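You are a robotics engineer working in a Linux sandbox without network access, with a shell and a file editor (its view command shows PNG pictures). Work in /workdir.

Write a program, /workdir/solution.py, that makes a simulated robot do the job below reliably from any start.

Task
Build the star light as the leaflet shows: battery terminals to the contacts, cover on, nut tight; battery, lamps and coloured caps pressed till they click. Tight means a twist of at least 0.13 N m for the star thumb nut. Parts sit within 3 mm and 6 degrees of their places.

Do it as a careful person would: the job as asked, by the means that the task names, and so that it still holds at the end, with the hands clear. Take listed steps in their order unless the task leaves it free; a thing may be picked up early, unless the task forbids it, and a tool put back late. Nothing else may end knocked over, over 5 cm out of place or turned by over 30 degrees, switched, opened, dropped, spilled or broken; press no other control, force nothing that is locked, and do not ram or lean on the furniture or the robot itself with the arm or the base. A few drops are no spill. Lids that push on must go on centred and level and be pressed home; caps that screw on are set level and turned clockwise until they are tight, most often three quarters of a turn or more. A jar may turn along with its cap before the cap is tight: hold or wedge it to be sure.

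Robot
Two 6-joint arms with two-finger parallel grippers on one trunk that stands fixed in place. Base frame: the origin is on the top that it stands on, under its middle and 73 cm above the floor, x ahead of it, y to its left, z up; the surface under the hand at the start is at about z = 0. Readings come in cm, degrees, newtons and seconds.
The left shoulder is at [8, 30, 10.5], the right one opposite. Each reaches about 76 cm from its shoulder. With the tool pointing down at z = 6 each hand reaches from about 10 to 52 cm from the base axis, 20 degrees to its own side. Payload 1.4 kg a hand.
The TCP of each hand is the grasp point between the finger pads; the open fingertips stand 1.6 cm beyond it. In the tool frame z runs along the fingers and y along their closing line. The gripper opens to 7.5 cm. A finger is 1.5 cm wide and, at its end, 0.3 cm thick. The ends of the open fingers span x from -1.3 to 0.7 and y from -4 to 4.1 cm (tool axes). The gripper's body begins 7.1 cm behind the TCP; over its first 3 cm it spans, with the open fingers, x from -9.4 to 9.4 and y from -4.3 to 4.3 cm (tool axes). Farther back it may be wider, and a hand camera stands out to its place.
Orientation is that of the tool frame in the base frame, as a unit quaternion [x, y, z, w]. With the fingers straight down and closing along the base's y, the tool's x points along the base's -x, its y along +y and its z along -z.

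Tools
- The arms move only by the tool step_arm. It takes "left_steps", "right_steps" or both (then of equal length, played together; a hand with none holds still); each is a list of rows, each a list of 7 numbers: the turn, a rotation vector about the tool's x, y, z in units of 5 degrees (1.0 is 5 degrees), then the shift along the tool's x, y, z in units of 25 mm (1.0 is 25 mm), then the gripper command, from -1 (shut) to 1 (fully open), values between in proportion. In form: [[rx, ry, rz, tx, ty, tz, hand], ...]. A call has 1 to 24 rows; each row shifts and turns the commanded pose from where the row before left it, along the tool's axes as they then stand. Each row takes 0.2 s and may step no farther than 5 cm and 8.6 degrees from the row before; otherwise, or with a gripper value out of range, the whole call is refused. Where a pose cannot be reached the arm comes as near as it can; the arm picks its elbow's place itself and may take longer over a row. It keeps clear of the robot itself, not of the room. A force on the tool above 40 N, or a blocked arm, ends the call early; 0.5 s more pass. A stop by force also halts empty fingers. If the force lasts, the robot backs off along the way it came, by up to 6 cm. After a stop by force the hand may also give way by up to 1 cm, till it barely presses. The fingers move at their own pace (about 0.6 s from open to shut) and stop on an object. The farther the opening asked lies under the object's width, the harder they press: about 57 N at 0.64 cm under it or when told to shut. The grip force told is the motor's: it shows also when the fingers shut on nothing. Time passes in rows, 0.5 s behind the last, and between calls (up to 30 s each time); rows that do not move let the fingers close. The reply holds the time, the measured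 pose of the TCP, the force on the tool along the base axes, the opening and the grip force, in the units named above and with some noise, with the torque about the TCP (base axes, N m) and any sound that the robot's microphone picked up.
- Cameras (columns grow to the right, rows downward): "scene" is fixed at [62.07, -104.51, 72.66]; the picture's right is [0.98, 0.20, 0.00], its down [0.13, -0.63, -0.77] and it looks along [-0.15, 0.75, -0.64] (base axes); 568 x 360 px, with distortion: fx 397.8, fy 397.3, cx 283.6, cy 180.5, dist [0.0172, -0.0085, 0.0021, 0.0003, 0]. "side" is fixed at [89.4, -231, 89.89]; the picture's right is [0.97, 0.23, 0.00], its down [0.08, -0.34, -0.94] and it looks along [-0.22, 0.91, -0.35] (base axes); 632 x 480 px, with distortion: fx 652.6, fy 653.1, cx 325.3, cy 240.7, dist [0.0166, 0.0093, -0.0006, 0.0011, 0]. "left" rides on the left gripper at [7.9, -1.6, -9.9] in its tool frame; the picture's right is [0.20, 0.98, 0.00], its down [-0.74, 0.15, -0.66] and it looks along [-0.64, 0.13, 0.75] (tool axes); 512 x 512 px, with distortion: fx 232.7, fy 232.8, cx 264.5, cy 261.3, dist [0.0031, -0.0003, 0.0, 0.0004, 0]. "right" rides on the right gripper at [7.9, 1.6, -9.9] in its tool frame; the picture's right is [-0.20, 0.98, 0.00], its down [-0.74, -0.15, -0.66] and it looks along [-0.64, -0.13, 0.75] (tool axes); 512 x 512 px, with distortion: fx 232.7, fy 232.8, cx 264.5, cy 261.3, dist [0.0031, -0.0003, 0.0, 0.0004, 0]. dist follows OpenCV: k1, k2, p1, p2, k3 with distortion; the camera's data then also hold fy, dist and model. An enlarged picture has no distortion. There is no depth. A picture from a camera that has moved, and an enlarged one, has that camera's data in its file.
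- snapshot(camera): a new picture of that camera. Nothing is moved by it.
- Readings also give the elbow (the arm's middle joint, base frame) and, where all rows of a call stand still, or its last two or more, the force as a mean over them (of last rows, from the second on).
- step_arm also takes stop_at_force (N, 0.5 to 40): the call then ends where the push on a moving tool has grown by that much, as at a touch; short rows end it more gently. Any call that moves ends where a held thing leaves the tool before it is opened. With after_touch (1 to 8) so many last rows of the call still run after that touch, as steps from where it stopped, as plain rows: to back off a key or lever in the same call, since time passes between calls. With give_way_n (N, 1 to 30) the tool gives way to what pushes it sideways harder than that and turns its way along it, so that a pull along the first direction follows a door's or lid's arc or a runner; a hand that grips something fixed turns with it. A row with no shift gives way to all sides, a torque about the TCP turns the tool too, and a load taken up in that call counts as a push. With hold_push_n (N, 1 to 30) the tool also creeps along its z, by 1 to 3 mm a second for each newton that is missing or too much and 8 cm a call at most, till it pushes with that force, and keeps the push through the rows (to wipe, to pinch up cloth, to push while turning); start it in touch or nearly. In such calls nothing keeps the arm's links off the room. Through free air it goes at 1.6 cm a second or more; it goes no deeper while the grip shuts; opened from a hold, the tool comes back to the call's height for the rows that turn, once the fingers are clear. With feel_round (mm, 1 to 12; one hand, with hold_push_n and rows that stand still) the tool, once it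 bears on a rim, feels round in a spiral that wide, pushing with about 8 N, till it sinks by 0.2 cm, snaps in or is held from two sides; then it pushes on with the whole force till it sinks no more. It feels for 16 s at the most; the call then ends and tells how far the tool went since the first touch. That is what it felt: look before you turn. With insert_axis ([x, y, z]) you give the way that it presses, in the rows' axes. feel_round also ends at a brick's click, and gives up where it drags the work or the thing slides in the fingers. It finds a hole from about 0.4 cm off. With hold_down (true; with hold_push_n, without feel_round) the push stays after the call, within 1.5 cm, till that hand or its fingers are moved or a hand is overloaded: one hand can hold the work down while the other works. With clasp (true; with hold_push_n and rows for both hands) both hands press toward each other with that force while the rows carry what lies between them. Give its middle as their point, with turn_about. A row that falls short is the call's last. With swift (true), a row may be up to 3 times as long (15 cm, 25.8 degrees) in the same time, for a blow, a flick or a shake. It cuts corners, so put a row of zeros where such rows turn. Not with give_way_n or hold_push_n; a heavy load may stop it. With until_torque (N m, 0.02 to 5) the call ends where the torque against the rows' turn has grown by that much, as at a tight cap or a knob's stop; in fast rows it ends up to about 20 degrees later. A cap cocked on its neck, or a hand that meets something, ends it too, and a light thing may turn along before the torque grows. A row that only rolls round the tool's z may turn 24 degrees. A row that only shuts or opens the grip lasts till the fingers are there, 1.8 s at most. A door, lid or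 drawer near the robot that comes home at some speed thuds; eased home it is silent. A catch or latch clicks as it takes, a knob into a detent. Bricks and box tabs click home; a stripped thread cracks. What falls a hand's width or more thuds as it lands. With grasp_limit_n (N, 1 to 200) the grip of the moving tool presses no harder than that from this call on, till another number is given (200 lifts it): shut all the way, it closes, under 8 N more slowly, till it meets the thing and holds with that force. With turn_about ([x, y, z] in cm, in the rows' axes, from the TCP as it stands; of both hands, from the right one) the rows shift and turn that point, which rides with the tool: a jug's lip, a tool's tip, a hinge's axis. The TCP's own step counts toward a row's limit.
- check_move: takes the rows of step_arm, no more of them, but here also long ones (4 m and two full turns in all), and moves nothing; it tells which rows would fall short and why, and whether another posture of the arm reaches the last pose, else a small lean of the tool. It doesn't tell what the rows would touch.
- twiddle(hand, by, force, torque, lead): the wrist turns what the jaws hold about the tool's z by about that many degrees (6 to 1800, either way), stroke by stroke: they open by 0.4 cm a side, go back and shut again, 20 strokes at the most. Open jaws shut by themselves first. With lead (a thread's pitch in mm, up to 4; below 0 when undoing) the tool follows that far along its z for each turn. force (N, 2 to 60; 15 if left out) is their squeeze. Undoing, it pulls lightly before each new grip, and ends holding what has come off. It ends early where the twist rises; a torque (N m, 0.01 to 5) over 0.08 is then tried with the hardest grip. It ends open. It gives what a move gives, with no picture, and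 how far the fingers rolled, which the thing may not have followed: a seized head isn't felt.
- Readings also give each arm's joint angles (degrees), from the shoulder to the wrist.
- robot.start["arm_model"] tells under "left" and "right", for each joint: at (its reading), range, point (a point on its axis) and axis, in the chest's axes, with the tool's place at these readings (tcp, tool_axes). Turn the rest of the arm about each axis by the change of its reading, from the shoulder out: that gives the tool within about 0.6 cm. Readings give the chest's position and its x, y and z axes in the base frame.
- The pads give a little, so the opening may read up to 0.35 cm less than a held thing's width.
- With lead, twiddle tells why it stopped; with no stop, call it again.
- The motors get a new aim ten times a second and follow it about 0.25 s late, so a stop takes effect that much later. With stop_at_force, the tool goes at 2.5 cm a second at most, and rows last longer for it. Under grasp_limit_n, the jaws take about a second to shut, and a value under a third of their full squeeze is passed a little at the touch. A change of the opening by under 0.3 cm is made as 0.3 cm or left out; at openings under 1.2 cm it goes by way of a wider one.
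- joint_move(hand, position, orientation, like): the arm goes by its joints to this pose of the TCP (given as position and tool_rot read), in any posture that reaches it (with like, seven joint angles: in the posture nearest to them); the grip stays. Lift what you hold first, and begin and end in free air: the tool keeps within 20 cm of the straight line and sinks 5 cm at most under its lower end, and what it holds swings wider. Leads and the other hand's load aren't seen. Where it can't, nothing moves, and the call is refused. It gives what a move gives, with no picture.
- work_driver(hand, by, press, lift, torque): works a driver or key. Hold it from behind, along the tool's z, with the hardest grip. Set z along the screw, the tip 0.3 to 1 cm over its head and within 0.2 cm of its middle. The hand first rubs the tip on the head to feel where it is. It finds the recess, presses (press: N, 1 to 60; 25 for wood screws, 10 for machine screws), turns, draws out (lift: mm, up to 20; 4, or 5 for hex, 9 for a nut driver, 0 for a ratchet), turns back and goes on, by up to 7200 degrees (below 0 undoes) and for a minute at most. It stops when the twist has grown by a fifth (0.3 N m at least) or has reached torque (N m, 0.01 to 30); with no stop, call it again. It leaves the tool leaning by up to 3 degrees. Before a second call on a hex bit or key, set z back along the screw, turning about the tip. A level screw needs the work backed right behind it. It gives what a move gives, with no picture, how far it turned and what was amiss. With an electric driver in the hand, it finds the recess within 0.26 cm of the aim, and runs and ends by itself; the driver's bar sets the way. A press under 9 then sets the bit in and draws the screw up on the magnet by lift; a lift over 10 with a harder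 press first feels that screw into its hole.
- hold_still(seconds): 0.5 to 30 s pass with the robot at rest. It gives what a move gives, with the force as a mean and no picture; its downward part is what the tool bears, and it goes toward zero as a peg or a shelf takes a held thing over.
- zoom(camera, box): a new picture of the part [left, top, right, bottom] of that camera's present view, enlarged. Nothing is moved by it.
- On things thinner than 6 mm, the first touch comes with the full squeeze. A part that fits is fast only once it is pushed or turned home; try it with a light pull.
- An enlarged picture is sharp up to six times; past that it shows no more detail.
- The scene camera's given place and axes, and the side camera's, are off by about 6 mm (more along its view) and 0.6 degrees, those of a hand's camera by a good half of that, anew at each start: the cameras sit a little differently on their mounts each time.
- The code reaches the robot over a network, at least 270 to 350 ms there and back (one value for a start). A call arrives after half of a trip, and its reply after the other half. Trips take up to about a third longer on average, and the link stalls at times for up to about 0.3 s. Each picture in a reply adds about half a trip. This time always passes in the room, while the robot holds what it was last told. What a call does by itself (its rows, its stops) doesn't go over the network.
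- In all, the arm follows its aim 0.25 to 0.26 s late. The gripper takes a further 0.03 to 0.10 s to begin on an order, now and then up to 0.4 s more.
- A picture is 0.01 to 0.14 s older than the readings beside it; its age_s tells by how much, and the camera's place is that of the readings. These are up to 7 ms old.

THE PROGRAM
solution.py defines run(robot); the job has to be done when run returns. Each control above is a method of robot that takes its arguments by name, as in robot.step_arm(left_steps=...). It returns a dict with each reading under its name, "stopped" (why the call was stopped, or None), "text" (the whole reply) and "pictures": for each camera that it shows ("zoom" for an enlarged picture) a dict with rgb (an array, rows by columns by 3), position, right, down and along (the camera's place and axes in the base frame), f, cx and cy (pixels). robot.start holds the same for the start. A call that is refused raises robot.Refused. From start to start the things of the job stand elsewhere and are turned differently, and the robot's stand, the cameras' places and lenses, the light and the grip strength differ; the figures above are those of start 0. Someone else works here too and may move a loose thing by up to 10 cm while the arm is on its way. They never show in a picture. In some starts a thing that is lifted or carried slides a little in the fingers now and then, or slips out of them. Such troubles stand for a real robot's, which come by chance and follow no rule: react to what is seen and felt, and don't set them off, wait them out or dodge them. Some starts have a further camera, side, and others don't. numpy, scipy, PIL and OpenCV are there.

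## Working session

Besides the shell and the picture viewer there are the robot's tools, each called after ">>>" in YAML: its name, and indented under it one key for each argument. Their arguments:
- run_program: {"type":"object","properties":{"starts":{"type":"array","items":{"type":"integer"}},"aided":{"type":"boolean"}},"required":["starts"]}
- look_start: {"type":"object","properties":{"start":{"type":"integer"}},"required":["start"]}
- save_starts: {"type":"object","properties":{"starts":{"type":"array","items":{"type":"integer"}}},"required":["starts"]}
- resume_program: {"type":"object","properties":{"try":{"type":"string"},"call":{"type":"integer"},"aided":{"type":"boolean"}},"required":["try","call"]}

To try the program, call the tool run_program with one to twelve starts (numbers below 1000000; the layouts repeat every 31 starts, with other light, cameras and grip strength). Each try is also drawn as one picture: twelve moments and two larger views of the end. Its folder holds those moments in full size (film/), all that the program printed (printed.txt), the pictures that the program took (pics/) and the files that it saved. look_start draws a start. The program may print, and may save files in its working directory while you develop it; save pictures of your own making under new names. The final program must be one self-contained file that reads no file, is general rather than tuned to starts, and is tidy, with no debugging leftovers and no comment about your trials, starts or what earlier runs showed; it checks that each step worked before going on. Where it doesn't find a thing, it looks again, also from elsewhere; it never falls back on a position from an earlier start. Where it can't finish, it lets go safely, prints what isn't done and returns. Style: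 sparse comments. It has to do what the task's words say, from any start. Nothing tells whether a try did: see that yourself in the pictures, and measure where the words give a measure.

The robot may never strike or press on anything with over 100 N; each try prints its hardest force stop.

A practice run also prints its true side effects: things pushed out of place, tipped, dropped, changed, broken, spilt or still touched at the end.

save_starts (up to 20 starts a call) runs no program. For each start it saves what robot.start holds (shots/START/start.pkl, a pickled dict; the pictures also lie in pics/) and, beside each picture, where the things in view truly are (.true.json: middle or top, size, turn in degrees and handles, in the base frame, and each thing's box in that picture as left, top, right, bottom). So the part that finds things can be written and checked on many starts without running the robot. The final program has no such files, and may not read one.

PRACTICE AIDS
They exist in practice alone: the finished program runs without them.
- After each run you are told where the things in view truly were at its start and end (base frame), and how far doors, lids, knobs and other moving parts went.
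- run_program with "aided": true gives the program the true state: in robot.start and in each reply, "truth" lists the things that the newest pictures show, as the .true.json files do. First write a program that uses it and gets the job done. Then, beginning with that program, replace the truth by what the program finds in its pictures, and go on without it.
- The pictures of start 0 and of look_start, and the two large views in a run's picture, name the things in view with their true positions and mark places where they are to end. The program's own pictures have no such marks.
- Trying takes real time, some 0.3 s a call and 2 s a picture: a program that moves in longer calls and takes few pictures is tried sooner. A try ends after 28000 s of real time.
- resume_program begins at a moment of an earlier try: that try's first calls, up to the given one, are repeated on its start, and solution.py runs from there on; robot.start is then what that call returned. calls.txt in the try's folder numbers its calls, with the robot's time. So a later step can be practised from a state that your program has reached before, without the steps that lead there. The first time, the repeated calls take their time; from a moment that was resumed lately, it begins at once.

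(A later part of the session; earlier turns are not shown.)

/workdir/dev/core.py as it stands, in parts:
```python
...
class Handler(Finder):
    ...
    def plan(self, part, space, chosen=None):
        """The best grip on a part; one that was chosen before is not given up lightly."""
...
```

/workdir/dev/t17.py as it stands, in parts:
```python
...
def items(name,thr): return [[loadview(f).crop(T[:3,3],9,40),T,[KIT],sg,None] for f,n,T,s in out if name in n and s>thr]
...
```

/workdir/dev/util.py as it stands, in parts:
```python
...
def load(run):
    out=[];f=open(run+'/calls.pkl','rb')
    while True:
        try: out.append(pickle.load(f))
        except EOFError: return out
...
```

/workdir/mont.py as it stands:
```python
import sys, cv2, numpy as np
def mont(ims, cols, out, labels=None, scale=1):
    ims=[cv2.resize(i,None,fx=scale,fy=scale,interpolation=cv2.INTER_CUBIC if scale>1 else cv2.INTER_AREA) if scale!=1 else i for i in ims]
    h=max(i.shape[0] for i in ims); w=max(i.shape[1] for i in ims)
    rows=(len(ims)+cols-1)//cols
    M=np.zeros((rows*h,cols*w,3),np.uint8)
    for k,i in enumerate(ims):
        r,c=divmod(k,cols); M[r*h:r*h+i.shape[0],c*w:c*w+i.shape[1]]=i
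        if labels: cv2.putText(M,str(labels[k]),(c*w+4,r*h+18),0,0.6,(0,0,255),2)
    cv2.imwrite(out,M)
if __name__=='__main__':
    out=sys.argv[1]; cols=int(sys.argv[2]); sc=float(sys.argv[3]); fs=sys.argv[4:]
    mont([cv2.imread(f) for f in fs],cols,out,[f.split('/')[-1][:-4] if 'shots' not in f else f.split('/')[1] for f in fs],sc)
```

View /workdir/m.png

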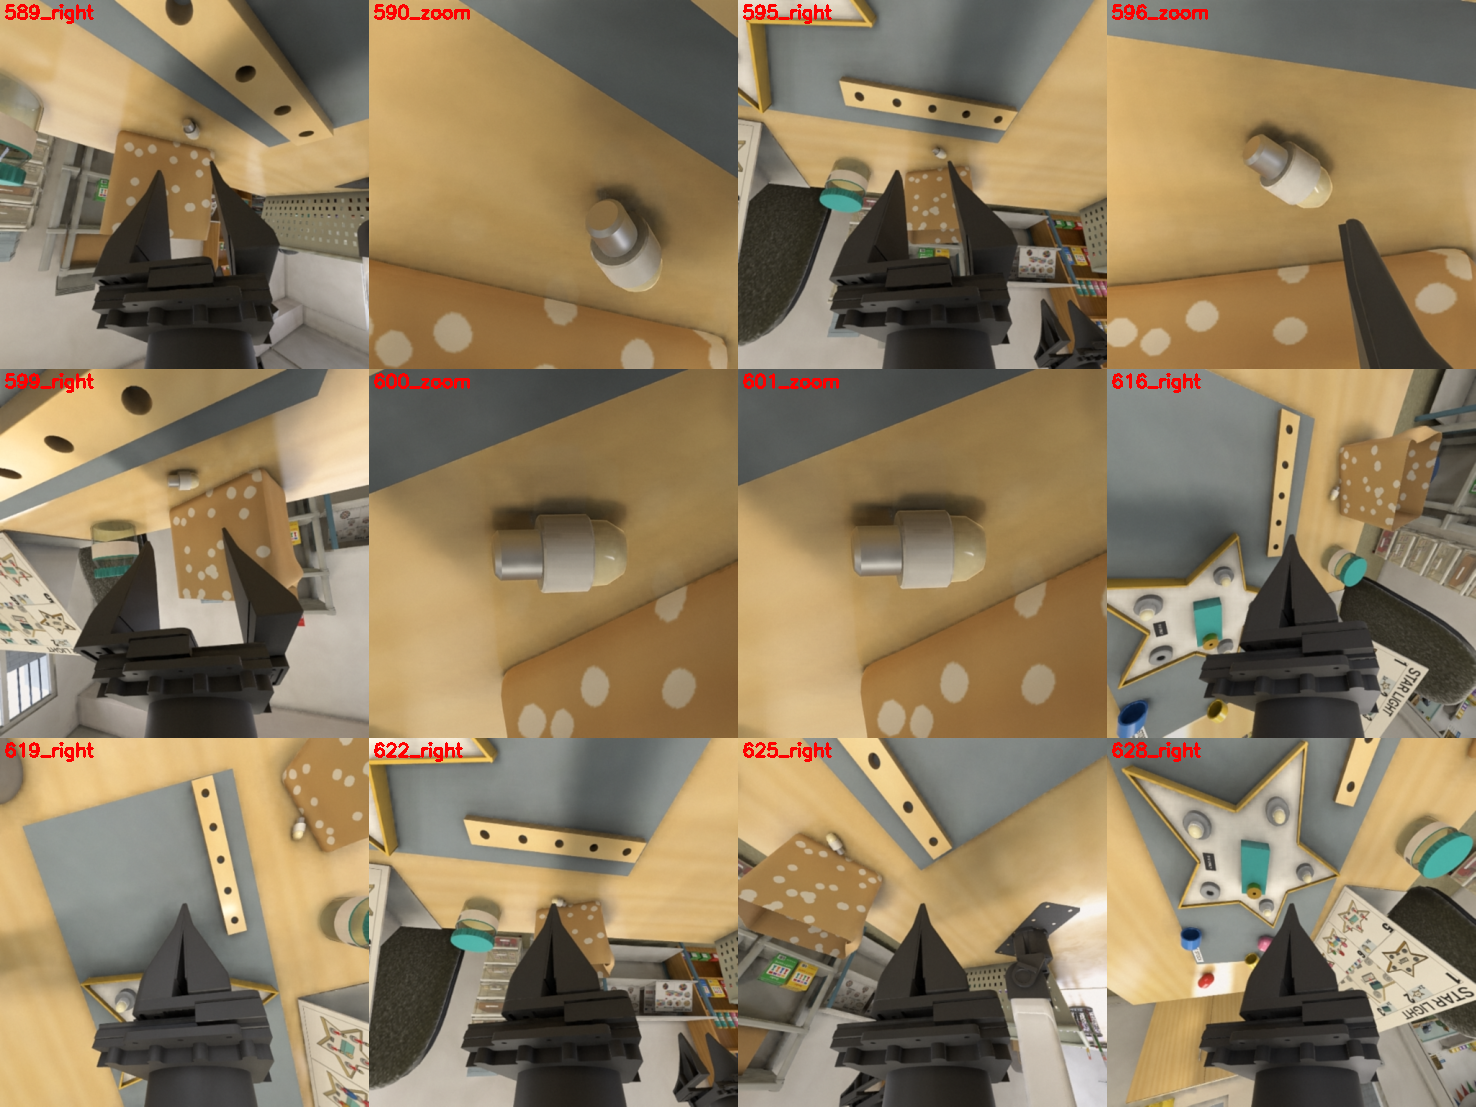

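```bash
cd /workdir && awk '$2>2500' runs/073_start843/calls.txt | grep -v "hold_still" | awk '{printf "%s:%d:%s ", $1,$2,substr($4,1,2)}' | cut -c1-5000; echo; ls runs/073_start843/pics | grep png | awk -F_ '$1>1250' | sort -n | tr '\n' ' ' | sed 's/.png//g'; cat runs/073_start843/pics/589_right.json
```

```text
1108:2501:sn 1109:2502:zo 1110:2509:st 1112:2511:sn 1113:2515:st 1115:2517:sn 1116:2525:st 1118:2527:sn 1119:2531:st 1121:2533:sn 1122:2537:st 1124:2538:sn 1125:2543:st 1127:2545:sn 1128:2550:zo 1129:2554:st 1131:2556:sn 1132:2560:st 1133:2561:st 1135:2563:sn 1136:2569:zo 1137:2574:st 1139:2576:sn 1140:2580:st 1142:2582:sn 1143:2589:st 1144:2592:st 1146:2594:sn 1147:2603:st 1149:2605:sn 1150:2612:st 1152:2614:sn 1153:2619:zo 1154:2627:st 1156:2629:sn 1157:2638:st 1159:2640:sn 1160:2644:st 1162:2645:sn 1163:2652:st 1165:2654:sn 1166:2660:st 1168:2662:sn 1169:2673:st 1171:2675:sn 1172:2678:st 1174:2680:sn 1175:2688:st 1177:2690:sn 1178:2694:st 1180:2696:sn 1181:2701:st 1183:2703:sn 1184:2711:st 1185:2713:st 1187:2715:sn 1188:2722:st 1190:2724:sn 1191:2730:st 1193:2732:sn 1194:2741:st 1196:2743:sn 1197:2744:zo 1198:2750:st 1200:2751:sn 1201:2760:st 1202:2763:st 1204:2764:sn 1205:2770:st 1207:2772:sn 1208:2779:st 1210:2781:sn 1211:2784:zo 1212:2798:st 1214:2800:sn 1215:2801:zo 1216:2815:st 1217:2816:st 1218:2817:st 1219:2818:st 1220:2819:st 1221:2820:st 1222:2822:st 1223:2823:st 1224:2824:st 1225:2826:st 1226:2828:st 1227:2830:st 1228:2833:st 1229:2834:st 1230:2836:st 1231:2837:st 1232:2839:st 1233:2841:st 1235:2843:sn 1236:2844:zo 1237:2849:zo 1238:2863:zo 1239:2870:zo 1240:2883:zo 1241:2888:zo 1242:2893:zo 1243:2897:st 1244:2898:st 1245:2901:st 1247:2903:sn 1248:2905:zo 1249:2912:zo 1250:2917:st 1252:2919:sn 1253:2921:zo 1254:2927:zo 1255:2929:st 1256:2930:st 1257:2931:st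 1258:2933:st 1259:2934:st 1260:2935:st 1261:2936:st 1262:2938:st 1263:2939:st 1264:2942:st 1265:2943:st 1267:2945:zo 1268:2946:sn 1269:2948:st 1270:2949:st 1271:2954:st 1273:2956:sn 1274:2966:st 1275:2968:st 1276:2970:st 1278:2971:sn 1279:2975:zo 1280:2981:st 1282:2983:sn 1283:2989:zo 1284:3007:zo 1285:3014:zo 1286:3018:zo 1287:3022:st 1288:3023:st 1289:3024:st 1290:3026:st 1291:3027:st 1292:3028:st 1293:3029:st 1294:3030:st 1295:3032:st 1296:3033:st 1297:3036:st 1298:3037:st 1300:3039:zo 1301:3039:sn 1302:3041:st 1303:3043:st 1304:3048:st 1306:3050:sn 1307:3064:st 1308:3066:st 1309:3067:st 1310:3068:st 1311:3070:st 1312:3072:st 1314:3074:sn 1315:3075:zo 1316:3077:zo 1317:3080:st 1319:3082:sn 1320:3083:zo 1321:3087:st 1322:3088:st 1323:3089:st 1324:3090:st 1325:3092:st 1326:3094:st 1327:3100:st 1328:3102:st 1329:3103:st 1331:3105:zo 1332:3105:sn 1333:3106:zo 1334:3107:st 1335:3108:st 1337:3111:st 1338:3113:st 1339:3114:st 1340:3115:st 1341:3117:st 1342:3118:st 1343:3120:st 1344:3122:st 1345:3126:st 1346:3128:st 1347:3129:st 1348:3134:st 1350:3136:sn 1351:3136:zo 1352:3138:st 1353:3140:st 1354:3141:st 1355:3142:st 1356:3144:st 1357:3146:st 1358:3147:st 1359:3149:st 1360:3150:st 1361:3158:st 1363:3160:sn 1364:3161:zo 1365:3164:st 1366:3165:st 1367:3166:st 1368:3167:st 1369:3168:st 1370:3170:st 1371:3173:st 1372:3179:st 1373:3180:st 1375:3182:zo 1376:3183:sn 1377:3183:zo 1378:3185:st 1379:3186:st 1380:3188:st 1382:3191:st 1383:3193:st 1384:3195:st 1385:3196:st 1386:3198:st 1387:3200:st 1388:3201:st 1389:3203:st 1390:3207:st 1392:3208:sn 1393:3209:zo 1394:3211:st 1395:3212:st 1396:3214:st 1397:3216:st 1398:3219:st 1399:3221:st 1400:3222:st 1401:3223:st 1402:3225:st 1403:3234:st 1405:3236:sn 1406:3237:zo 1407:3239:st 1408:3241:st 1409:3242:st 1410:3243:st 1411:3244:st 1412:3246:st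 1413:3248:st 1414:3250:st 1415:3256:st 1416:3258:st 1417:3260:st 1419:3261:zo 1420:3262:sn 1421:3263:zo 1422:3264:st 1423:3266:st 1424:3267:st 1426:3270:st 1427:3272:st 1428:3273:st 1429:3274:st 1430:3277:st 1431:3278:st 1432:3280:st 1433:3283:st 1435:3284:sn 1436:3285:zo 1437:3287:st 1438:3288:st 1439:3289:st 1440:3291:st 1441:3293:st 1442:3294:st 1443:3296:st 1444:3305:st 1446:3307:sn 1447:3308:zo 1448:3311:st 1449:3313:st 1450:3314:st 1451:3316:st 1452:3317:st 1453:3318:st 1454:3320:st 1455:3321:st 1456:3323:st 1457:3325:st 1458:3329:st 1459:3331:st 1461:3333:zo 1462:3334:sn 1463:3334:zo 1464:3336:st 1465:3337:st 1466:3338:st 1468:3341:st 1469:3342:st 1470:3344:st 1471:3345:st 1472:3346:st 1473:3348:st 1474:3350:st 1475:3351:st 1476:3352:st 1477:3354:st 1478:3356:st 1479:3357:st 1480:3361:st 1482:3363:sn 1483:3364:zo 1484:3366:st 1485:3367:st 1486:3369:st 1487:3371:st 1488:3373:st 1489:3374:st 1490:3375:st 1491:3381:st 1493:3383:sn 1494:3384:zo 1495:3389:st 1496:3391:st 1497:3392:st 1498:3393:st 1499:3396:st 1500:3397:st 1501:3401:st 1502:3403:st 1503:3405:st 1504:3406:st 1505:3408:st 1506:3412:st 1508:3414:sn 1509:3415:zo 1510:3417:st 1511:3419:st 1512:3420:st 1513:3421:st 1514:3422:st 1515:3423:st 1516:3424:st 1517:3427:st 1518:3429:st 1519:3434:st 1520:3435:st 1522:3437:zo 1523:3437:sn 1524:3438:zo 1525:3440:st 1526:3441:st 1527:3442:st 1529:3445:st 1530:3447:st 1531:3448:st 1532:3449:st 1533:3451:st 1534:3452:st 1535:3454:st 1536:3456:st 1537:3457:st 1538:3460:st 1539:3461:st 1540:3463:st 1541:3466:st 1543:3468:sn 1544:3469:zo 1545:3470:st 1546:3472:st 1547:3473:st 1548:3474:st 1549:3475:st 1550:3477:st 1551:3479:st 1552:3480:st 1553:3481:st 1554:3486:st 1556:348

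1254_right 1257_right 1260_right 1263_right 1264_zoom 1267_right 1271_right 1274_right 1277_right 1278_zoom 1281_right 1282_zoom 1303_right 1304_zoom 1305_zoom 1306_zoom 1307_zoom 1308_zoom 1309_zoom 1310_zoom 1315_right 1316_zoom 1317_zoom 1320_right 1321_zoom 1322_zoom 1335_zoom 1336_right 1341_right 1347_right 1348_zoom 1351_right 1352_zoom 1353_zoom 1354_zoom 1355_zoom 1369_zoom 1370_right 1375_right 1383_right 1384_zoom 1385_zoom 1388_right 1389_zoom 1400_zoom 1401_right 1402_zoom 1420_right 1421_zoom 1433_right 1434_zoom 1445_zoom 1446_right 1447_zoom 1462_right 1463_zoom 1475_right 1476_zoom 1489_zoom 1490_right 1491_zoom 1505_right 1506_zoom 1517_right 1518_zoom 1532_zoom 1533_right 1534_zoom 1553_right 1554_zoom 1564_right 1565_zoom 1579_right 1580_zoom 1593_zoom 1594_right 1595_zoom 1615_right 1616_zoom 1628_right 1629_zoom 1645_right 1646_zoom 1647_zoom 1660_zoom 1661_right 1662_zoom 1679_right 1680_zoom {"position": [37.89, -1.77, 10.94], "right": [-0.9883, 0.0696, -0.1352], "down": [-0.1233, 0.1531, 0.9804], "along": [0.089, 0.9858, -0.1426], "f": 232.7, "cx": 264.5, "cy": 261.3, "fy": 232.8, "dist": [0.0031, -0.0003, 0.0, 0.0004, 0], "model": "radial", "age_s": 0.046}
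```

```bash
cd /workdir && cat > dev/t110.py <<'E'
import json,glob,numpy as np
for s in range(31):
    fs=glob.glob(f'shots/{s}/pics/*scene*.true.json')+glob.glob(f'shots/{s}/pics/*.true.json')
    d={}
    for f in fs:
        t=json.load(open(f))
        t=t if isinstance(t,list) else t.get('things',t)
        for x in t:
            d.setdefault(x['name'],x)
    if 'kraft party bag' not in d: continue
    o={13:3.5,27:3.5,28:3.5,17:7}.get(s,0)
    b=d['kraft party bag']; m=np.array(b['middle'][:2])-(42.54-o,-18.26-o)
    print(s,np.round([(m[0]-m[1])*.7071,(m[0]+m[1])*.7071],1),{k:v for k,v in b.items() if k not in('name','box','middle')})
E
python3 dev/t110.py
```

```text
Traceback (most recent call last):
  File "/workdir/dev/t110.py", line 12, in <module>
    b=d['kraft party bag']; m=np.array(b['middle'][:2])-(42.54-o,-18.26-o)
                                       ~^^^^^^^^^^
KeyError: 'middle'
```

```bash
cd /workdir && grep -h -A14 "kraft" shots/6/pics/*scene*.true.json | tr -d ' \n' | cut -c1-900; echo; P=runs/073_start843/pics; python3 mont.py m.png 6 0.5 $(for n in 1277_right 1278_zoom 1281_right 1282_zoom 1303_right 1304_zoom 1315_right 1316_zoom 1320_right 1322_zoom 1335_zoom 1336_right 1341_right 1347_right 1351_right 1355_zoom 1369_zoom 1370_right 1383_right 1384_zoom 1388_right 1389_zoom 1400_zoom 1401_right 1402_zoom 1420_right 1421_zoom 1433_right; do echo $P/$n.png; done)
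```

```text
{"time_s":0.0,"things":[{"name":"starbatterycover","centre":[24.1,7.0,2.1],"size":[8.0,4.0,2.3],"yaw":116.0,"tilt":0,"foot_top_z":[0.9,3.2],"box":[389,156,421,174]},{"name":"blockbattery","centre":[13.3,-12.0,1.4],"size":[4.8,2.6,1.7],"yaw":151.0,"tilt":35,"foot_top_z":[-0.1,2.8],"box":[337,131,351,142]},{"name":"starthumbnut","centre":[25.0,-3.0,1.6],"size":[2.4,2.4,1.4],"yaw":138.0,"tilt":0,"foot_top_z":[0.9,2.3],"box":[366,159,374,168]},{"name":"push-inlamp","centre":[12.6,-4.5,1.7],"size":[1.6,1.6,3.0],"yaw":-59.0,"tilt":90,"foot_top_z":[0.7,2.6],"box":[364,134,371,141]},{"name":"redlampcap","centre":[63.3,-57.8,1.9],"size":[3.9,3.7,4.6],"yaw":15.0,"tilt":90,"foot_top_z":[-0.8,4.5],"box":[129,223,151,239]},{"name":"push-inlamp","centre":[25.0,17.4,0.8],"size":[1.6,1.6,3.0],"yaw":-35.0,"tilt":90,"foot_top_z":[-0.3,1.9],"box":[435,171,445,178]},{"name":"greenlampcap","centre":[71.2,-31
```

View /workdir/m.png

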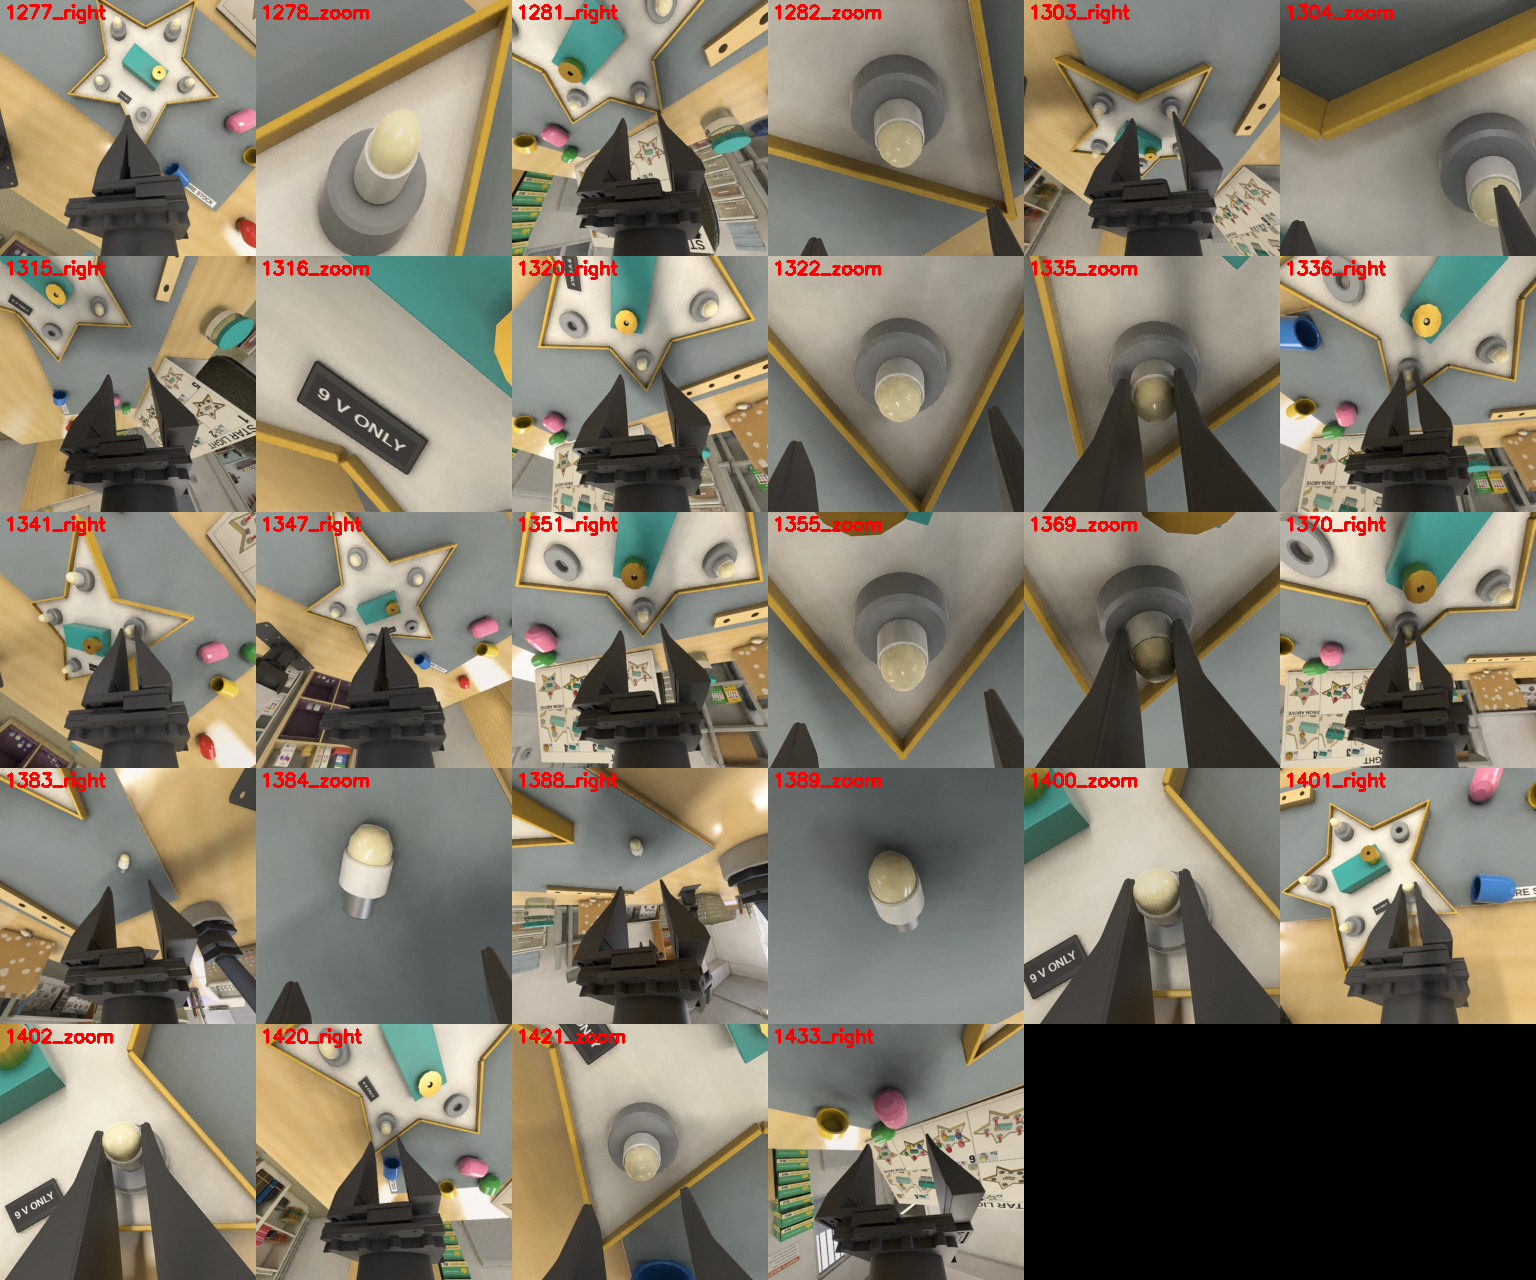

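```bash
cd /workdir && sed -i "s/b\['middle'\]/b['centre']/; s/('name','box','middle')/('name','box','centre')/" dev/t110.py && python3 dev/t110.py
```

```text
0 [-24.8  29.7] {'corners': [[42.2, 27.4, 9.8], [38.3, 20.0, 6.6], [49.3, 13.1, 13.2], [53.9, 20.9, 0.6]], 'top_z': 13.5}
1 [-27.1  31.7] {'corners': [[39.7, 28.7, 11.4], [38.3, 20.8, 11.5], [51.9, 17.8, 1.2], [53.5, 26.2, 1.4]], 'top_z': 14.4}
2 [-24.9  29.6] {'corners': [[42.4, 27.4, 6.6], [38.2, 20.0, 5.0], [49.2, 13.1, 13.2], [53.8, 20.8, 0.4]], 'top_z': 13.4}
3 [-27.3  31.3] {'corners': [[40.4, 29.2, 3.4], [37.9, 21.0, 1.7], [50.4, 17.2, 13.1], [52.9, 25.4, 0.1]], 'top_z': 13.1}
4 [-26.7  29.4] {'corners': [[41.3, 28.5, 6.6], [36.6, 21.4, 1.7], [47.5, 14.3, 13.1], [52.2, 21.4, 0.1]], 'top_z': 13.1}
6 [-26.8  31.1] {'corners': [[40.9, 28.9, 8.2], [38.0, 21.1, 8.2], [50.5, 16.4, 0.7], [53.5, 24.4, 0.8]], 'top_z': 13.7}
7 [-24.   29.3] {'corners': [[44.7, 27.0, 0.1], [38.7, 21.0, 13.1], [47.9, 11.8, 13.1], [53.9, 17.8, 3.4]], 'top_z': 13.1}
8 [-24.   29.3] {'corners': [[44.7, 27.0, 0.1], [38.7, 21.0, 13.1], [47.9, 11.8, 13.1], [53.9, 17.8, 3.4]], 'top_z': 13.1}
9 [-26.6  30.8] {'corners': [[41.5, 28.9, 3.4], [37.8, 21.3, 3.4], [49.6, 15.7, 13.1], [53.2, 23.3, 6.6]], 'top_z': 13.1}
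10 [-27.   31.2] {'corners': [[39.7, 28.9, 13.0], [37.6, 21.2, 13.1], [51.0, 16.8, 1.3], [53.5, 25.0, 1.5]], 'top_z': 14.4}
11 [-27.   31.6] {'corners': [[39.8, 28.8, 11.4], [38.3, 20.8, 11.5], [51.8, 17.7, 1.2], [53.6, 26.0, 1.4]], 'top_z': 14.4}
12 [-26.7  30.7] {'corners': [[41.3, 28.9, 6.6], [37.7, 21.2, 0.1], [49.5, 15.7, 13.1], [53.1, 23.5, 0.1]], 'top_z': 13.1}
13 [-24.   29.3] {'corners': [[41.2, 23.5, 0.1], [35.2, 17.5, 13.1], [44.4, 8.3, 13.1], [50.4, 14.3, 3.4]], 'top_z': 13.1}
14 [-27.   31.5] {'corners': [[39.8, 28.7, 11.4], [38.2, 20.8, 11.5], [51.7, 17.5, 1.2], [53.6, 25.8, 1.4]], 'top_z': 14.4}
15 [-24.   29.3] {'corners': [[44.7, 27.0, 0.1], [38.7, 21.0, 13.1], [47.9, 11.8, 13.1], [53.9, 17.8, 3.4]], 'top_z': 13.1}
16 [-24.   29.3] {'corners': [[44.7, 27.0, 0.1], [38.7, 21.0, 13.1], [47.9, 11.8, 13.1], [53.9, 17.8, 3.4]], 'top_z': 13.1}
17 [-24.   29.2] {'corners': [[37.7, 20.0, 0.1], [31.6, 14.0, 13.1], [40.8, 4.8, 13.1], [46.8, 10.8, 3.4]], 'top_z': 13.1}
18 [-26.6  30.3] {'corners': [[40.3, 28.8, 11.3], [36.8, 21.9, 12.9], [50.1, 15.0, 2.2], [53.7, 22.7, 2.4]], 'top_z': 15.2}
19 [-24.   29.3] {'corners': [[44.7, 27.0, 0.1], [38.7, 21.0, 13.1], [47.9, 11.8, 13.1], [53.9, 17.8, 3.4]], 'top_z': 13.1}
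20 [-27.2  28.2] {'corners': [[41.8, 28.5, 0.1], [35.7, 22.5, 9.9], [44.9, 13.3, 13.1], [50.9, 19.3, 3.4]], 'top_z': 13.1}
21 [-27.1  31.6] {'corners': [[39.5, 28.7, 13.0], [38.1, 20.9, 11.5], [51.6, 17.6, 1.2], [53.5, 25.9, 1.5]], 'top_z': 14.4}
22 [-27.   30.6] {'corners': [[40.9, 29.0, 3.3], [37.5, 21.2, 3.4], [49.4, 15.9, 13.1], [52.8, 23.7, 0.1]], 'top_z': 13.1}
23 [-27.   31.1] {'corners': [[40.3, 28.9, 9.8], [37.5, 21.4, 11.5], [50.6, 16.5, 1.3], [53.4, 24.5, 1.4]], 'top_z': 14.3}
24 [-26.7  31.1] {'corners': [[39.9, 28.7, 13.0], [37.6, 21.4, 13.0], [51.2, 16.3, 1.8], [54.0, 24.3, 2.0]], 'top_z': 14.9}
25 [-25.2  30.1] {'corners': [[41.8, 27.5, 8.2], [38.4, 19.7, 3.3], [50.1, 14.1, 13.1], [53.7, 22.1, 0.3]], 'top_z': 13.3}
26 [-27.   31.3] {'corners': [[39.5, 28.8, 13.0], [37.6, 21.1, 13.0], [51.4, 17.0, 1.6], [53.6, 25.2, 1.8]], 'top_z': 14.7}
27 [-24.   29.3] {'corners': [[41.2, 23.5, 0.1], [35.2, 17.5, 13.1], [44.4, 8.3, 13.1], [50.4, 14.3, 3.4]], 'top_z': 13.1}
28 [-24.   29.3] {'corners': [[41.2, 23.5, 0.1], [35.2, 17.5, 13.1], [44.4, 8.3, 13.1], [50.4, 14.3, 3.4]], 'top_z': 13.1}
29 [-24.   29.3] {'corners': [[44.7, 27.0, 0.1], [38.7, 21.0, 13.1], [47.9, 11.8, 13.1], [53.9, 17.8, 3.4]], 'top_z': 13.1}
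30 [-27.4  30.6] {'corners': [[40.4, 29.2, 3.4], [37.2, 21.3, 3.4], [49.3, 16.4, 11.5], [52.4, 24.3, 13.1]], 'top_z': 13.1}
```

```bash
cd /workdir && cat > dev/t111.py <<'E'
import glob,re,numpy as np
rows=[]
for f in sorted(glob.glob('runs/0[4-7][0-9]_*/log.txt')):
    run=int(f[5:8])
    if run<44: continue
    L=open(f).read().split('\n'); plan=conf=None; deep=[]
    for i,l in enumerate(L):
        if 'confirm lamp' in l: conf=l
        if '] plan ' in l: plan=l if 'plan lamp' in l else None; pc=conf; deep=[]
        if ' deep ' in l or 'at grip' in l: deep.append(re.sub(r'\s+',' ',l.split(']',1)[1]))
        if ' closed ' in l and plan:
            w=float(l.split('closed')[1].split()[0]); gw=float(plan.split('width')[1].split()[0])
            z=np.array(re.findall(r'-?\d+\.?\d*',plan.split('tool z')[1].split(']')[0]),float)
            y=np.array(re.findall(r'-?\d+\.?\d*',plan.split('] y')[1].split(']')[0]),float)
            br=re.findall(r'\[([^\]]*)\]',pc); p=np.array(br[2].split(),float)
            nxt=' '.join(L[i+1:i+8]); lost=('left the tool' in nxt or 'slipped' in nxt)
            rows.append((f[5:-8],gw,w,round(np.degrees(np.arccos(-z[2]))),y[2],p,lost,deep,plan.split('lamp')[1].split()[0])); plan=None
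end=[r for r in rows if r[1]>2.5]; side=[r for r in rows if r[1]<=2.5]
print(len(side),'side',sum(r[2]<1 for r in side),'miss',sum(r[6] for r in side if r[2]>1),'lost')
print(len(end),'end',sum(r[2]<1 for r in end),'miss',sum(r[6] for r in end if r[2]>1),'lost')
for r in rows:
    if r[5][2]<1.2 and r[5][1]>15 or r[2]<1 and r[5][1]>-50 and not r[0].startswith(('052','050','051','053')): print(r[0],r[1],r[2],r[3],r[4],r[5],r[6],r[8],(r[7][-1][:48] if r[7] else ''))
E
python3 dev/t111.py | cut -c1-170
```

```text
622 side 9 miss 0 lost
62 end 5 miss 1 lost
044_start125 1.57 1.43 11 -0.17 [-32.77  19.38   0.76] False 14.7  deep [ 0.11 -0.2 -0.68] [2.1 3. 2.1]
044_start126 2.97 2.9 40 0.0 [-26.15  19.39   0.74] False 13.6  deep [ 0.15 0.1 -0.57] [-1.1 -1.6 4.1]
044_start127 1.57 1.44 11 -0.17 [-32.72  19.37   0.78] False 13.4  deep [-0.02 -0.04 -0.58] [-4.1 -7.4 2. ]
044_start128 1.57 1.42 11 0.17 [-17.61  20.01   0.78] False 10.3  deep [ 0.08 0.03 -0.76] [-5. -3.5 3. ]
044_start130 1.6 1.41 39 -0.23 [-21.71  20.12   0.63] False 20.9  deep [-0.18 0.07 -0.49] [-0.6 -2. 3.7]
044_start133 1.57 1.41 18 0.17 [-18.34  20.1    0.77] False 11.4  deep [-0.21 -0.1 -0.61] [-0.8 -3.8 3.2]
044_start135 2.97 2.9 45 0.0 [-23.71  20.68   0.61] False 18.3  deep [ 0.02 0.26 -0.37] [-1.9 -2.6 1.1]
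044_start136 2.98 2.91 26 -0.02 [-31.04  18.17   0.44] False 21.5  deep [-0.01 0.12 -0.51] [2.7 4.5 7.3]
044_start138 2.74 0.89 31 0.0 [-30.26  18.49   0.44] False 24.9  deep [-0.08 0.09 -0.69] [-3.7 -6.6 4.5]
044_start138 1.57 1.43 45 0.0 [-30.6   19.71   0.64] False 15.9  deep [-0.07 0.23 -0.45] [-2.8 -4. 4.9]
046_start219 2.97 2.91 40 0.01 [-26.27  19.61   0.77] False 13.1  deep [ 0.14 -0.01 -0.5 ] [ 0.5 -0.1 7.6]
046_start223 1.61 1.43 39 -0.23 [-21.5   20.11   0.51] False 20.5  deep [-0.25 0.01 -0.59] [-4. -4.4 2.6]
046_start228 2.98 2.9 45 0.0 [-23.66  20.78   0.53] False 18.4  deep [ 0.05 0.12 -0.41] [0.8 1.4 5.1]
046_start231 1.57 1.4 35 -0.17 [-30.43  18.45   0.82] False 23.9  deep [0.17 0.22 0.32] [-0.4 -0.5 1.9]
046_start232 2.98 2.9 48 0.0 [-19.64  21.91   0.64] False 20.6  deep [ 0.01 0.21 -0.58] [-1.1 -1.2 4.2]
046_start234 1.57 1.44 45 -0.0 [-20.82  19.3    0.54] False 2.0  at grip [-0. 0.03 0.04] [0.06 0.51 0.31] [ 0.4 
046_start244 1.57 1.44 11 -0.17 [-33.31  20.96   0.77] False 11.6  deep [ 0.16 -0.26 -0.65] [2.6 3.9 4.9]
046_start244 2.98 2.94 39 0.0 [-26.77  18.53   0.67] False 20.5  deep [-0.08 0.31 -0.42] [-1. 0.1 6.3]
054_start233 1.57 1.42 20 0.24 [-22.79  21.17   0.79] False 19.5  deep [-0.26 -0.03 -0.81] [-3.5 -6.1 3.7]
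054_start498 2.97 2.91 40 0.02 [-26.21  19.81   0.87] False 15.1  deep [ 0.1 0.15 -0.35] [-1.7 -3.1 1.3]
054_start498 2.97 0.0 20 -0.02 [-33.17  14.55   1.77] False 20.1  deep [-0.01 -0.01 0.82] [-4.2 -6.3 5.3]
054_start502 1.6 1.41 39 -0.23 [-21.93  20.17   0.7 ] False 21.0  deep [-0.11 0.03 -0.49] [-4.4 -5.4 4.9]
054_start507 2.97 2.89 45 0.0 [-23.62  20.82   0.53] False 17.1  deep [ 0.04 0.04 -0.44] [-4. -4.2 4.6]
054_start510 2.74 1.46 31 0.0 [-30.19  18.6    0.4 ] False 25.7  deep [ 0.1 0.11 -0.65] [-4.6 -7.8 4.9]
054_start511 1.56 0.0 22 -0.36 [-19.55  21.91   0.78] False 22.3  deep [ 0.04 0.03 -0.66] [-2.1 -0.4 2.8]
054_start511 1.57 1.42 11 -0.17 [-26.13  19.91   0.77] False 14.2  deep [-0.07 0.13 -0.57] [-4.7 -8.3 -1.2]
054_start513 1.57 1.45 45 -0.0 [-20.67  19.12   0.49] False 1.9  at grip [-0. -0.01 0.07] [0.23 0.21 0.25] [ 0.6
054_start523 1.57 1.45 11 -0.17 [-33.39  20.96   0.78] False 11.6  deep [ 0.19 -0.25 -0.76] [-0.8 -2. 3.8]
054_start523 2.97 2.92 40 -0.01 [-26.71  18.7    0.66] False 15.3  deep [-0. 0.36 -0.52] [-1.4 -2.5 8.7]
055_start620 1.65 1.38 39 0.0 [-18.76  17.93   0.9 ] False 23.9  deep [ 0.15 0.61 -0.57] [1.1 1.8 3.7]
055_start623 1.57 1.44 11 -0.17 [-32.37  19.37   0.78] False 13.3  deep [ 0.05 -0.01 -0.81] [-3.6 -6.9 3.6]
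055_start624 1.57 1.43 11 0.17 [-17.45  20.1    0.77] False 11.6  deep [-0.03 -0.04 -0.56] [-1.9 0.4 1.7]
055_start629 1.57 1.42 11 0.17 [-18.42  20.15   0.77] False 11.2  deep [-0.04 -0.2 -0.8 ] [-0.6 -0.8 3.7]
055_start632 2.98 2.92 28 -0.01 [-31.18  18.26   0.5 ] False 21.0  deep [-0.25 0.23 -0.59] [0.2 1.4 8.6]
055_start641 1.57 1.4 40 -0.0 [-29.15  19.     0.65] False 4.5  at grip [0.04 0.06 0.02] [-0.37 0.44 -0.59] [-0
057_start708 1.62 1.4 49 0.01 [-28.02  19.97   0.32] False 18.6  deep [ 0.33 -0.15 -0.24] [-3.7 -1.6 5.3]
057_start715 1.57 1.44 11 0.17 [-26.26  19.66   0.76] False 13.8  deep [-0.13 0.12 -0.76] [-3.1 -6.1 2.4]
064_start722 1.57 1.43 18 0.17 [-18.29  20.17   0.77] False 12.0  deep [-0.19 -0.11 -0.47] [-1.5 -3. 5.1]
064_start724 2.98 2.88 45 0.0 [-23.56  20.88   0.53] False 18.4  deep [ 0.18 0.12 -0.5 ] [-4.2 -3.3 2.5]
064_start727 2.91 2.86 34 -0.04 [-30.35  18.68   0.6 ] False 23.9  deep [-0.09 0.1 -0.48] [-0.8 -0.4 4.6]
064_start728 1.57 0.0 0 0.0 [-18.5    8.65   1.68] False 9.3  deep [ 0.08 0.1 -0.9 ] [-1.6 -1.4 1.1]
064_start728 2.98 2.9 45 0.0 [-19.67  21.73   0.54] False 18.6  deep [ 0.01 0.14 -0.43] [-0.2 0.1 4.7]
064_start737 1.65 1.4 38 -0.08 [-17.59  17.52   1.12] False 21.8  deep [ 0.28 0.05 -0.49] [-3.2 -2.3 4.6]
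068_start745 1.57 1.44 18 -0.17 [-32.86  19.51   0.79] False 17.4  deep [ 0.14 0.21 -0.32] [3.2 7.4 5.3]
068_start756 2.98 2.89 28 -0.01 [-31.13  18.22   0.41] False 21.1  deep [-0.01 0.11 -0.57] [1.6 3.2 9.9]
072_start806 1.65 1.33 39 0.0 [-18.68  17.81   0.92] False 24.5  deep [ 0.06 0.48 -0.86] [-2.1 -1.3 5.3]
072_start806 1.57 0.0 41 -0.0 [-27.89   4.09   1.6 ] False 5.6  at grip [0.04 0.12 0.12] [0.3 0.91 0.55] [-0.6 
072_start810 1.57 1.46 11 0.17 [-17.55  20.06   0.76] False 11.9  deep [-0.06 -0.41 -0.8 ] [3.7 2.7 7.3]
072_start815 1.57 1.4 18 0.17 [-18.28  20.06   0.78] False 12.3  deep [-0.28 -0.16 -0.86] [ 0.9 -1.7 8.8]
072_start820 2.77 0.88 31 0.0 [-30.31  18.41   0.68] False 25.1  deep [ 0.11 0.16 -0.54] [-3.6 -4.5 5. ]
072_start820 1.57 1.42 46 -0.0 [-30.25  19.85   0.53] False 15.2  deep [ 0.15 0.22 -0.17] [-1.3 0.6 4.4]
072_start823 1.57 1.41 45 -0.0 [-20.82  19.25   0.54] False 2.0  at grip [-0.01 -0.03 -0.02] [-0.24 0.8 0.4 ] [-
```

```bash
cd /workdir; grep -v "step_arm$\|snapshot$\|zoom$\|hold_still$" runs/073_start858/calls.txt | head; cat dev/res.py dev/exp.py dev/lib2.py; grep -n "40 N\|force on the tool \(is\|was\|rose\)" runs/0[4-7]*/log.txt | grep -v "changed by as much" | cut -c1-220 | head
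```

```text
from exp import *
import core
def tr(b,*names):
    r=b.robot.snapshot(camera='right');t=r.get('truth')
    if isinstance(t,dict): t=sum((v for v in t.values() if isinstance(v,list)),[])
    print([(x['name'][-7:],x['centre'],x['yaw'],x['tilt']) for x in t or [] if any(n in x['name'] for n in names)])
def go(robot,run,cp,kinds,prep=None):
    b=restore(robot,Builder,f'/workdir/runs/{run}/cp{cp}.pkl')
    if prep: prep(b)
    try:
        for k in kinds: b.complete([p for p in b.parts if p.kind is k])
    except Trouble as t: print('stopped',t)
    tr(b,'nut','battery');return b
from lib2 import *
from core import *
import lib2
def show(b,tag,T,pt=np.array([0,0,1.])):
    a=b.arm;log(tag,'miss',a.miss(T,pt),'rot',untwist(inv(T)@a.T)[3:],'F',a.reading('ft_force'),'w',a.width)
def text(b): log('   TEXT',b.arm.reply['text'].replace('\n',' | ')[:900]);log('   KEYS',list(b.arm.reply))
def snap(b,tag,p,span=10):
    import cv2,util
    v=b.arm.zoom(np.array(p,float),span);cv2.imwrite(f'd{lib2.REC.n-1:04d}_{tag}.jpg',util.u8(v));return v
def side(b,tag,p,cam='scene',half=30):
    import cv2
    v=View(b.robot.start['pictures'][cam]|{'rgb':np.zeros((360,568,3),np.uint8)});x,y=v.project(apply(b.arm.kit,np.array(p,float)))
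    r=b.robot.zoom(camera=cam,box=[int(x-half*1.5),int(y-half),int(x+half*1.5),int(y+half)]);cv2.imwrite(f'd{lib2.REC.n-1:04d}_{tag}.jpg',r['pictures']['zoom']['rgb'][:,:,::-1])
def fetch(b,part,goals):
    for _ in range(4):
        if b.pick(part,goals): return
        b.set_down(goals)
def begin(robot,cls):
    robot=Rec(robot);b=robot.bench=cls(robot)
    b.park_other_arm();b.calibrate();b.survey(lambda: not b.missing());checkpoint(b,'surveyed');return b
def tx(b): 
    r=b.arm.reply;log('   R',{k.replace('right_',''):v for k,v in r.items() if not k.startswith('left') and k not in('truth','text','pictures','chest position','chest axes','right_elbow','right_tool_rot','clock','right_ft_force','right_position')})
def truth(b,*names):
    r=b.robot.snapshot(camera='right');t=r.get('truth')
    if isinstance(t,dict): t=sum((v for v in t.values() if isinstance(v,list)),[])
    log('   TRUTH',[(x['name'][-9:],x['centre'],x['yaw'],x['tilt']) for x in t if any(n in x['name'] for n in names) and abs(x['centre'][0]-42.5)<13 and abs(x['centre'][1]+18)<13])
def far(b,*names):
    r=b.robot.snapshot(camera='right');t=r.get('truth')
    if isinstance(t,dict): t=sum((v for v in t.values() if isinstance(v,list)),[])
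    log('   TRUTH',[(x['name'][:6],x['centre'],x['yaw'],x['tilt']) for x in t or [] if any(n in x['name'] for n in names)])
def near(b,name,p):
    """true thing of that name nearest the kit point p, in the true kit frame"""
    r=b.robot.snapshot(camera='right');t=r.get('truth')
    if isinstance(t,dict): t=sum((v for v in t.values() if isinstance(v,list)),[])
    K=inv(pose(rot(Z,-45),(42.54,-18.26,0)));c=[x for x in t or [] if name in x['name']]
    if not c: return None
    x=min(c,key=lambda x:norm(apply(K,np.array(x['centre']))-p))
    return apply(K,np.array(x['centre'])),x['yaw']+45,x['tilt'],{k:v for k,v in x.items() if k not in('name','centre','yaw','tilt','box','size')}
import sys,pickle,time,os
sys.path[:0]=['/workdir/dev']
import numpy as np
np.set_printoptions(suppress=True,linewidth=250,precision=2)
_log=None;REC=None
def log(*a):
    global _log
    if REC is None:
        if os.environ.get('V'): print(*a)
        return
    if _log is None: _log=open('log.txt','w')
    print(f'[{REC.n-1} {REC.clock:.0f}s]',*a,file=_log,flush=True)
def dump(v,name,bodies,others,**kw):
    if REC is None: return
    import cv2,util
    im=util.draw(v,bodies,others,1,step=6);cv2.imwrite(f'd{REC.n-1:04d}_{name}.jpg',im)
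    pickle.dump(dict(kw,png=cv2.imencode('.png',util.u8(v))[1],T=v.T,f=v.f,centre=v.centre,tool=v.hand[0].T,gap=REC.gap,gain=REC.bench.arm.gain,bodies=[b.T for b in bodies],parts=[(p.kind.name,p.body and p.body.T) for p in REC.bench.parts]),open(f'd{REC.n-1:04d}_{name}.pkl','wb'))
class Rec:
    """wraps robot, records all replies (pictures lie in pics/)"""
    def __init__(s,robot):
        global REC
        REC=s;s.robot=robot;s.start=robot.start;s.Refused=robot.Refused;s.n=0;s.f=open('calls.pkl','wb');s.clock=0;s.gap=7.5;s.save('start',{},robot.start)
    def save(s,name,kw,r):
        d={k:v for k,v in r.items() if k!='pictures'};d['pictures']={k:{a:b for a,b in v.items() if a!='rgb'} for k,v in r.get('pictures',{}).items()}
        pickle.dump((s.n,name,kw,d),s.f);s.f.flush();s.n+=1;s.last=r;s.clock=r.get('clock',s.clock);s.gap=r.get('right_grip_width',s.gap)
        if r.get('stopped'): log('   STOP',name,r['stopped'])
        for k,v in r.items():
            if 'sound' in k or 'hear' in k or 'micro' in k: log('   SOUND',k,v)
    def __getattr__(s,name):
        def call(**kw):
            r=getattr(s.robot,name)(**kw);s.save(name,kw,r);return r
        return call
def checkpoint(b,tag=''):
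    if REC is None: return
    a,c=b.arm,b.calibration
    st=dict(n=REC.n,start=REC.start,arm={k:v for k,v in vars(a).items() if k not in('robot',)},cal={k:v for k,v in vars(c).items() if k!='arm'},
        parts=[{k:(v.T if k=='body' and v else v) for k,v in vars(p).items() if k!='kind'} for p in b.parts],held=b.held and b.parts.index(b.held),perches=b.perches,lookouts=None,star=b.star.T)
    st['start']={**REC.start,'pictures':{k:{**v,'rgb':np.zeros(v['rgb'].shape[:2]+(0,),np.uint8)} for k,v in REC.start['pictures'].items()}}
    pickle.dump(st,open(f'cp{REC.n-1}.pkl','wb'));log('CHECKPOINT',tag)
def restore(robot,cls,path,n=None):
    import core
    st=pickle.load(open(path,'rb'));r=Rec(robot);r.start=st['start'];r.n=st['n'] if n is None else n+1;b=r.bench=cls(r);vars(b.arm).update(st['arm'])
    if 'right_position' in robot.start: b.arm.reply=robot.start
    b.calibration=core.Calibration.__new__(core.Calibration);vars(b.calibration).update(st['cal'],arm=b.arm)
    for p,d in zip(b.parts,st['parts']):
        vars(p).update(d);p.body=None if d['body'] is None else p.kind.shape.at(d['body'])
        if p.place is not None: p.place=min(p.kind.places,key=lambda x:np.abs(x-p.place).sum())
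    b.held=None if st['held'] is None else b.parts[st['held']];b.perches=st['perches'];b.lookouts=st['lookouts'];b.star=core.STAR.at(st.get('star',np.eye(4)));b.lay_ground()
    return b
runs/046_start231/log.txt:582:[822 1522s]    STOP step_arm stopped in row 2 (right hand): the force on the tool passed its limit at 40 N (the readings are from after the stop); the commanded pose is now the measured one
runs/054_start502/log.txt:538:[758 1495s]    STOP step_arm stopped in row 6 (right hand): the force on the tool passed its limit at 40 N (the readings are from after the stop); the commanded pose is now the measured one
runs/057_start715/log.txt:456:[661 1351s]    STOP step_arm stopped in row 3 (right hand): the force on the tool passed its limit at 40 N (the readings are from after the stop); the commanded pose is now the measured one
```

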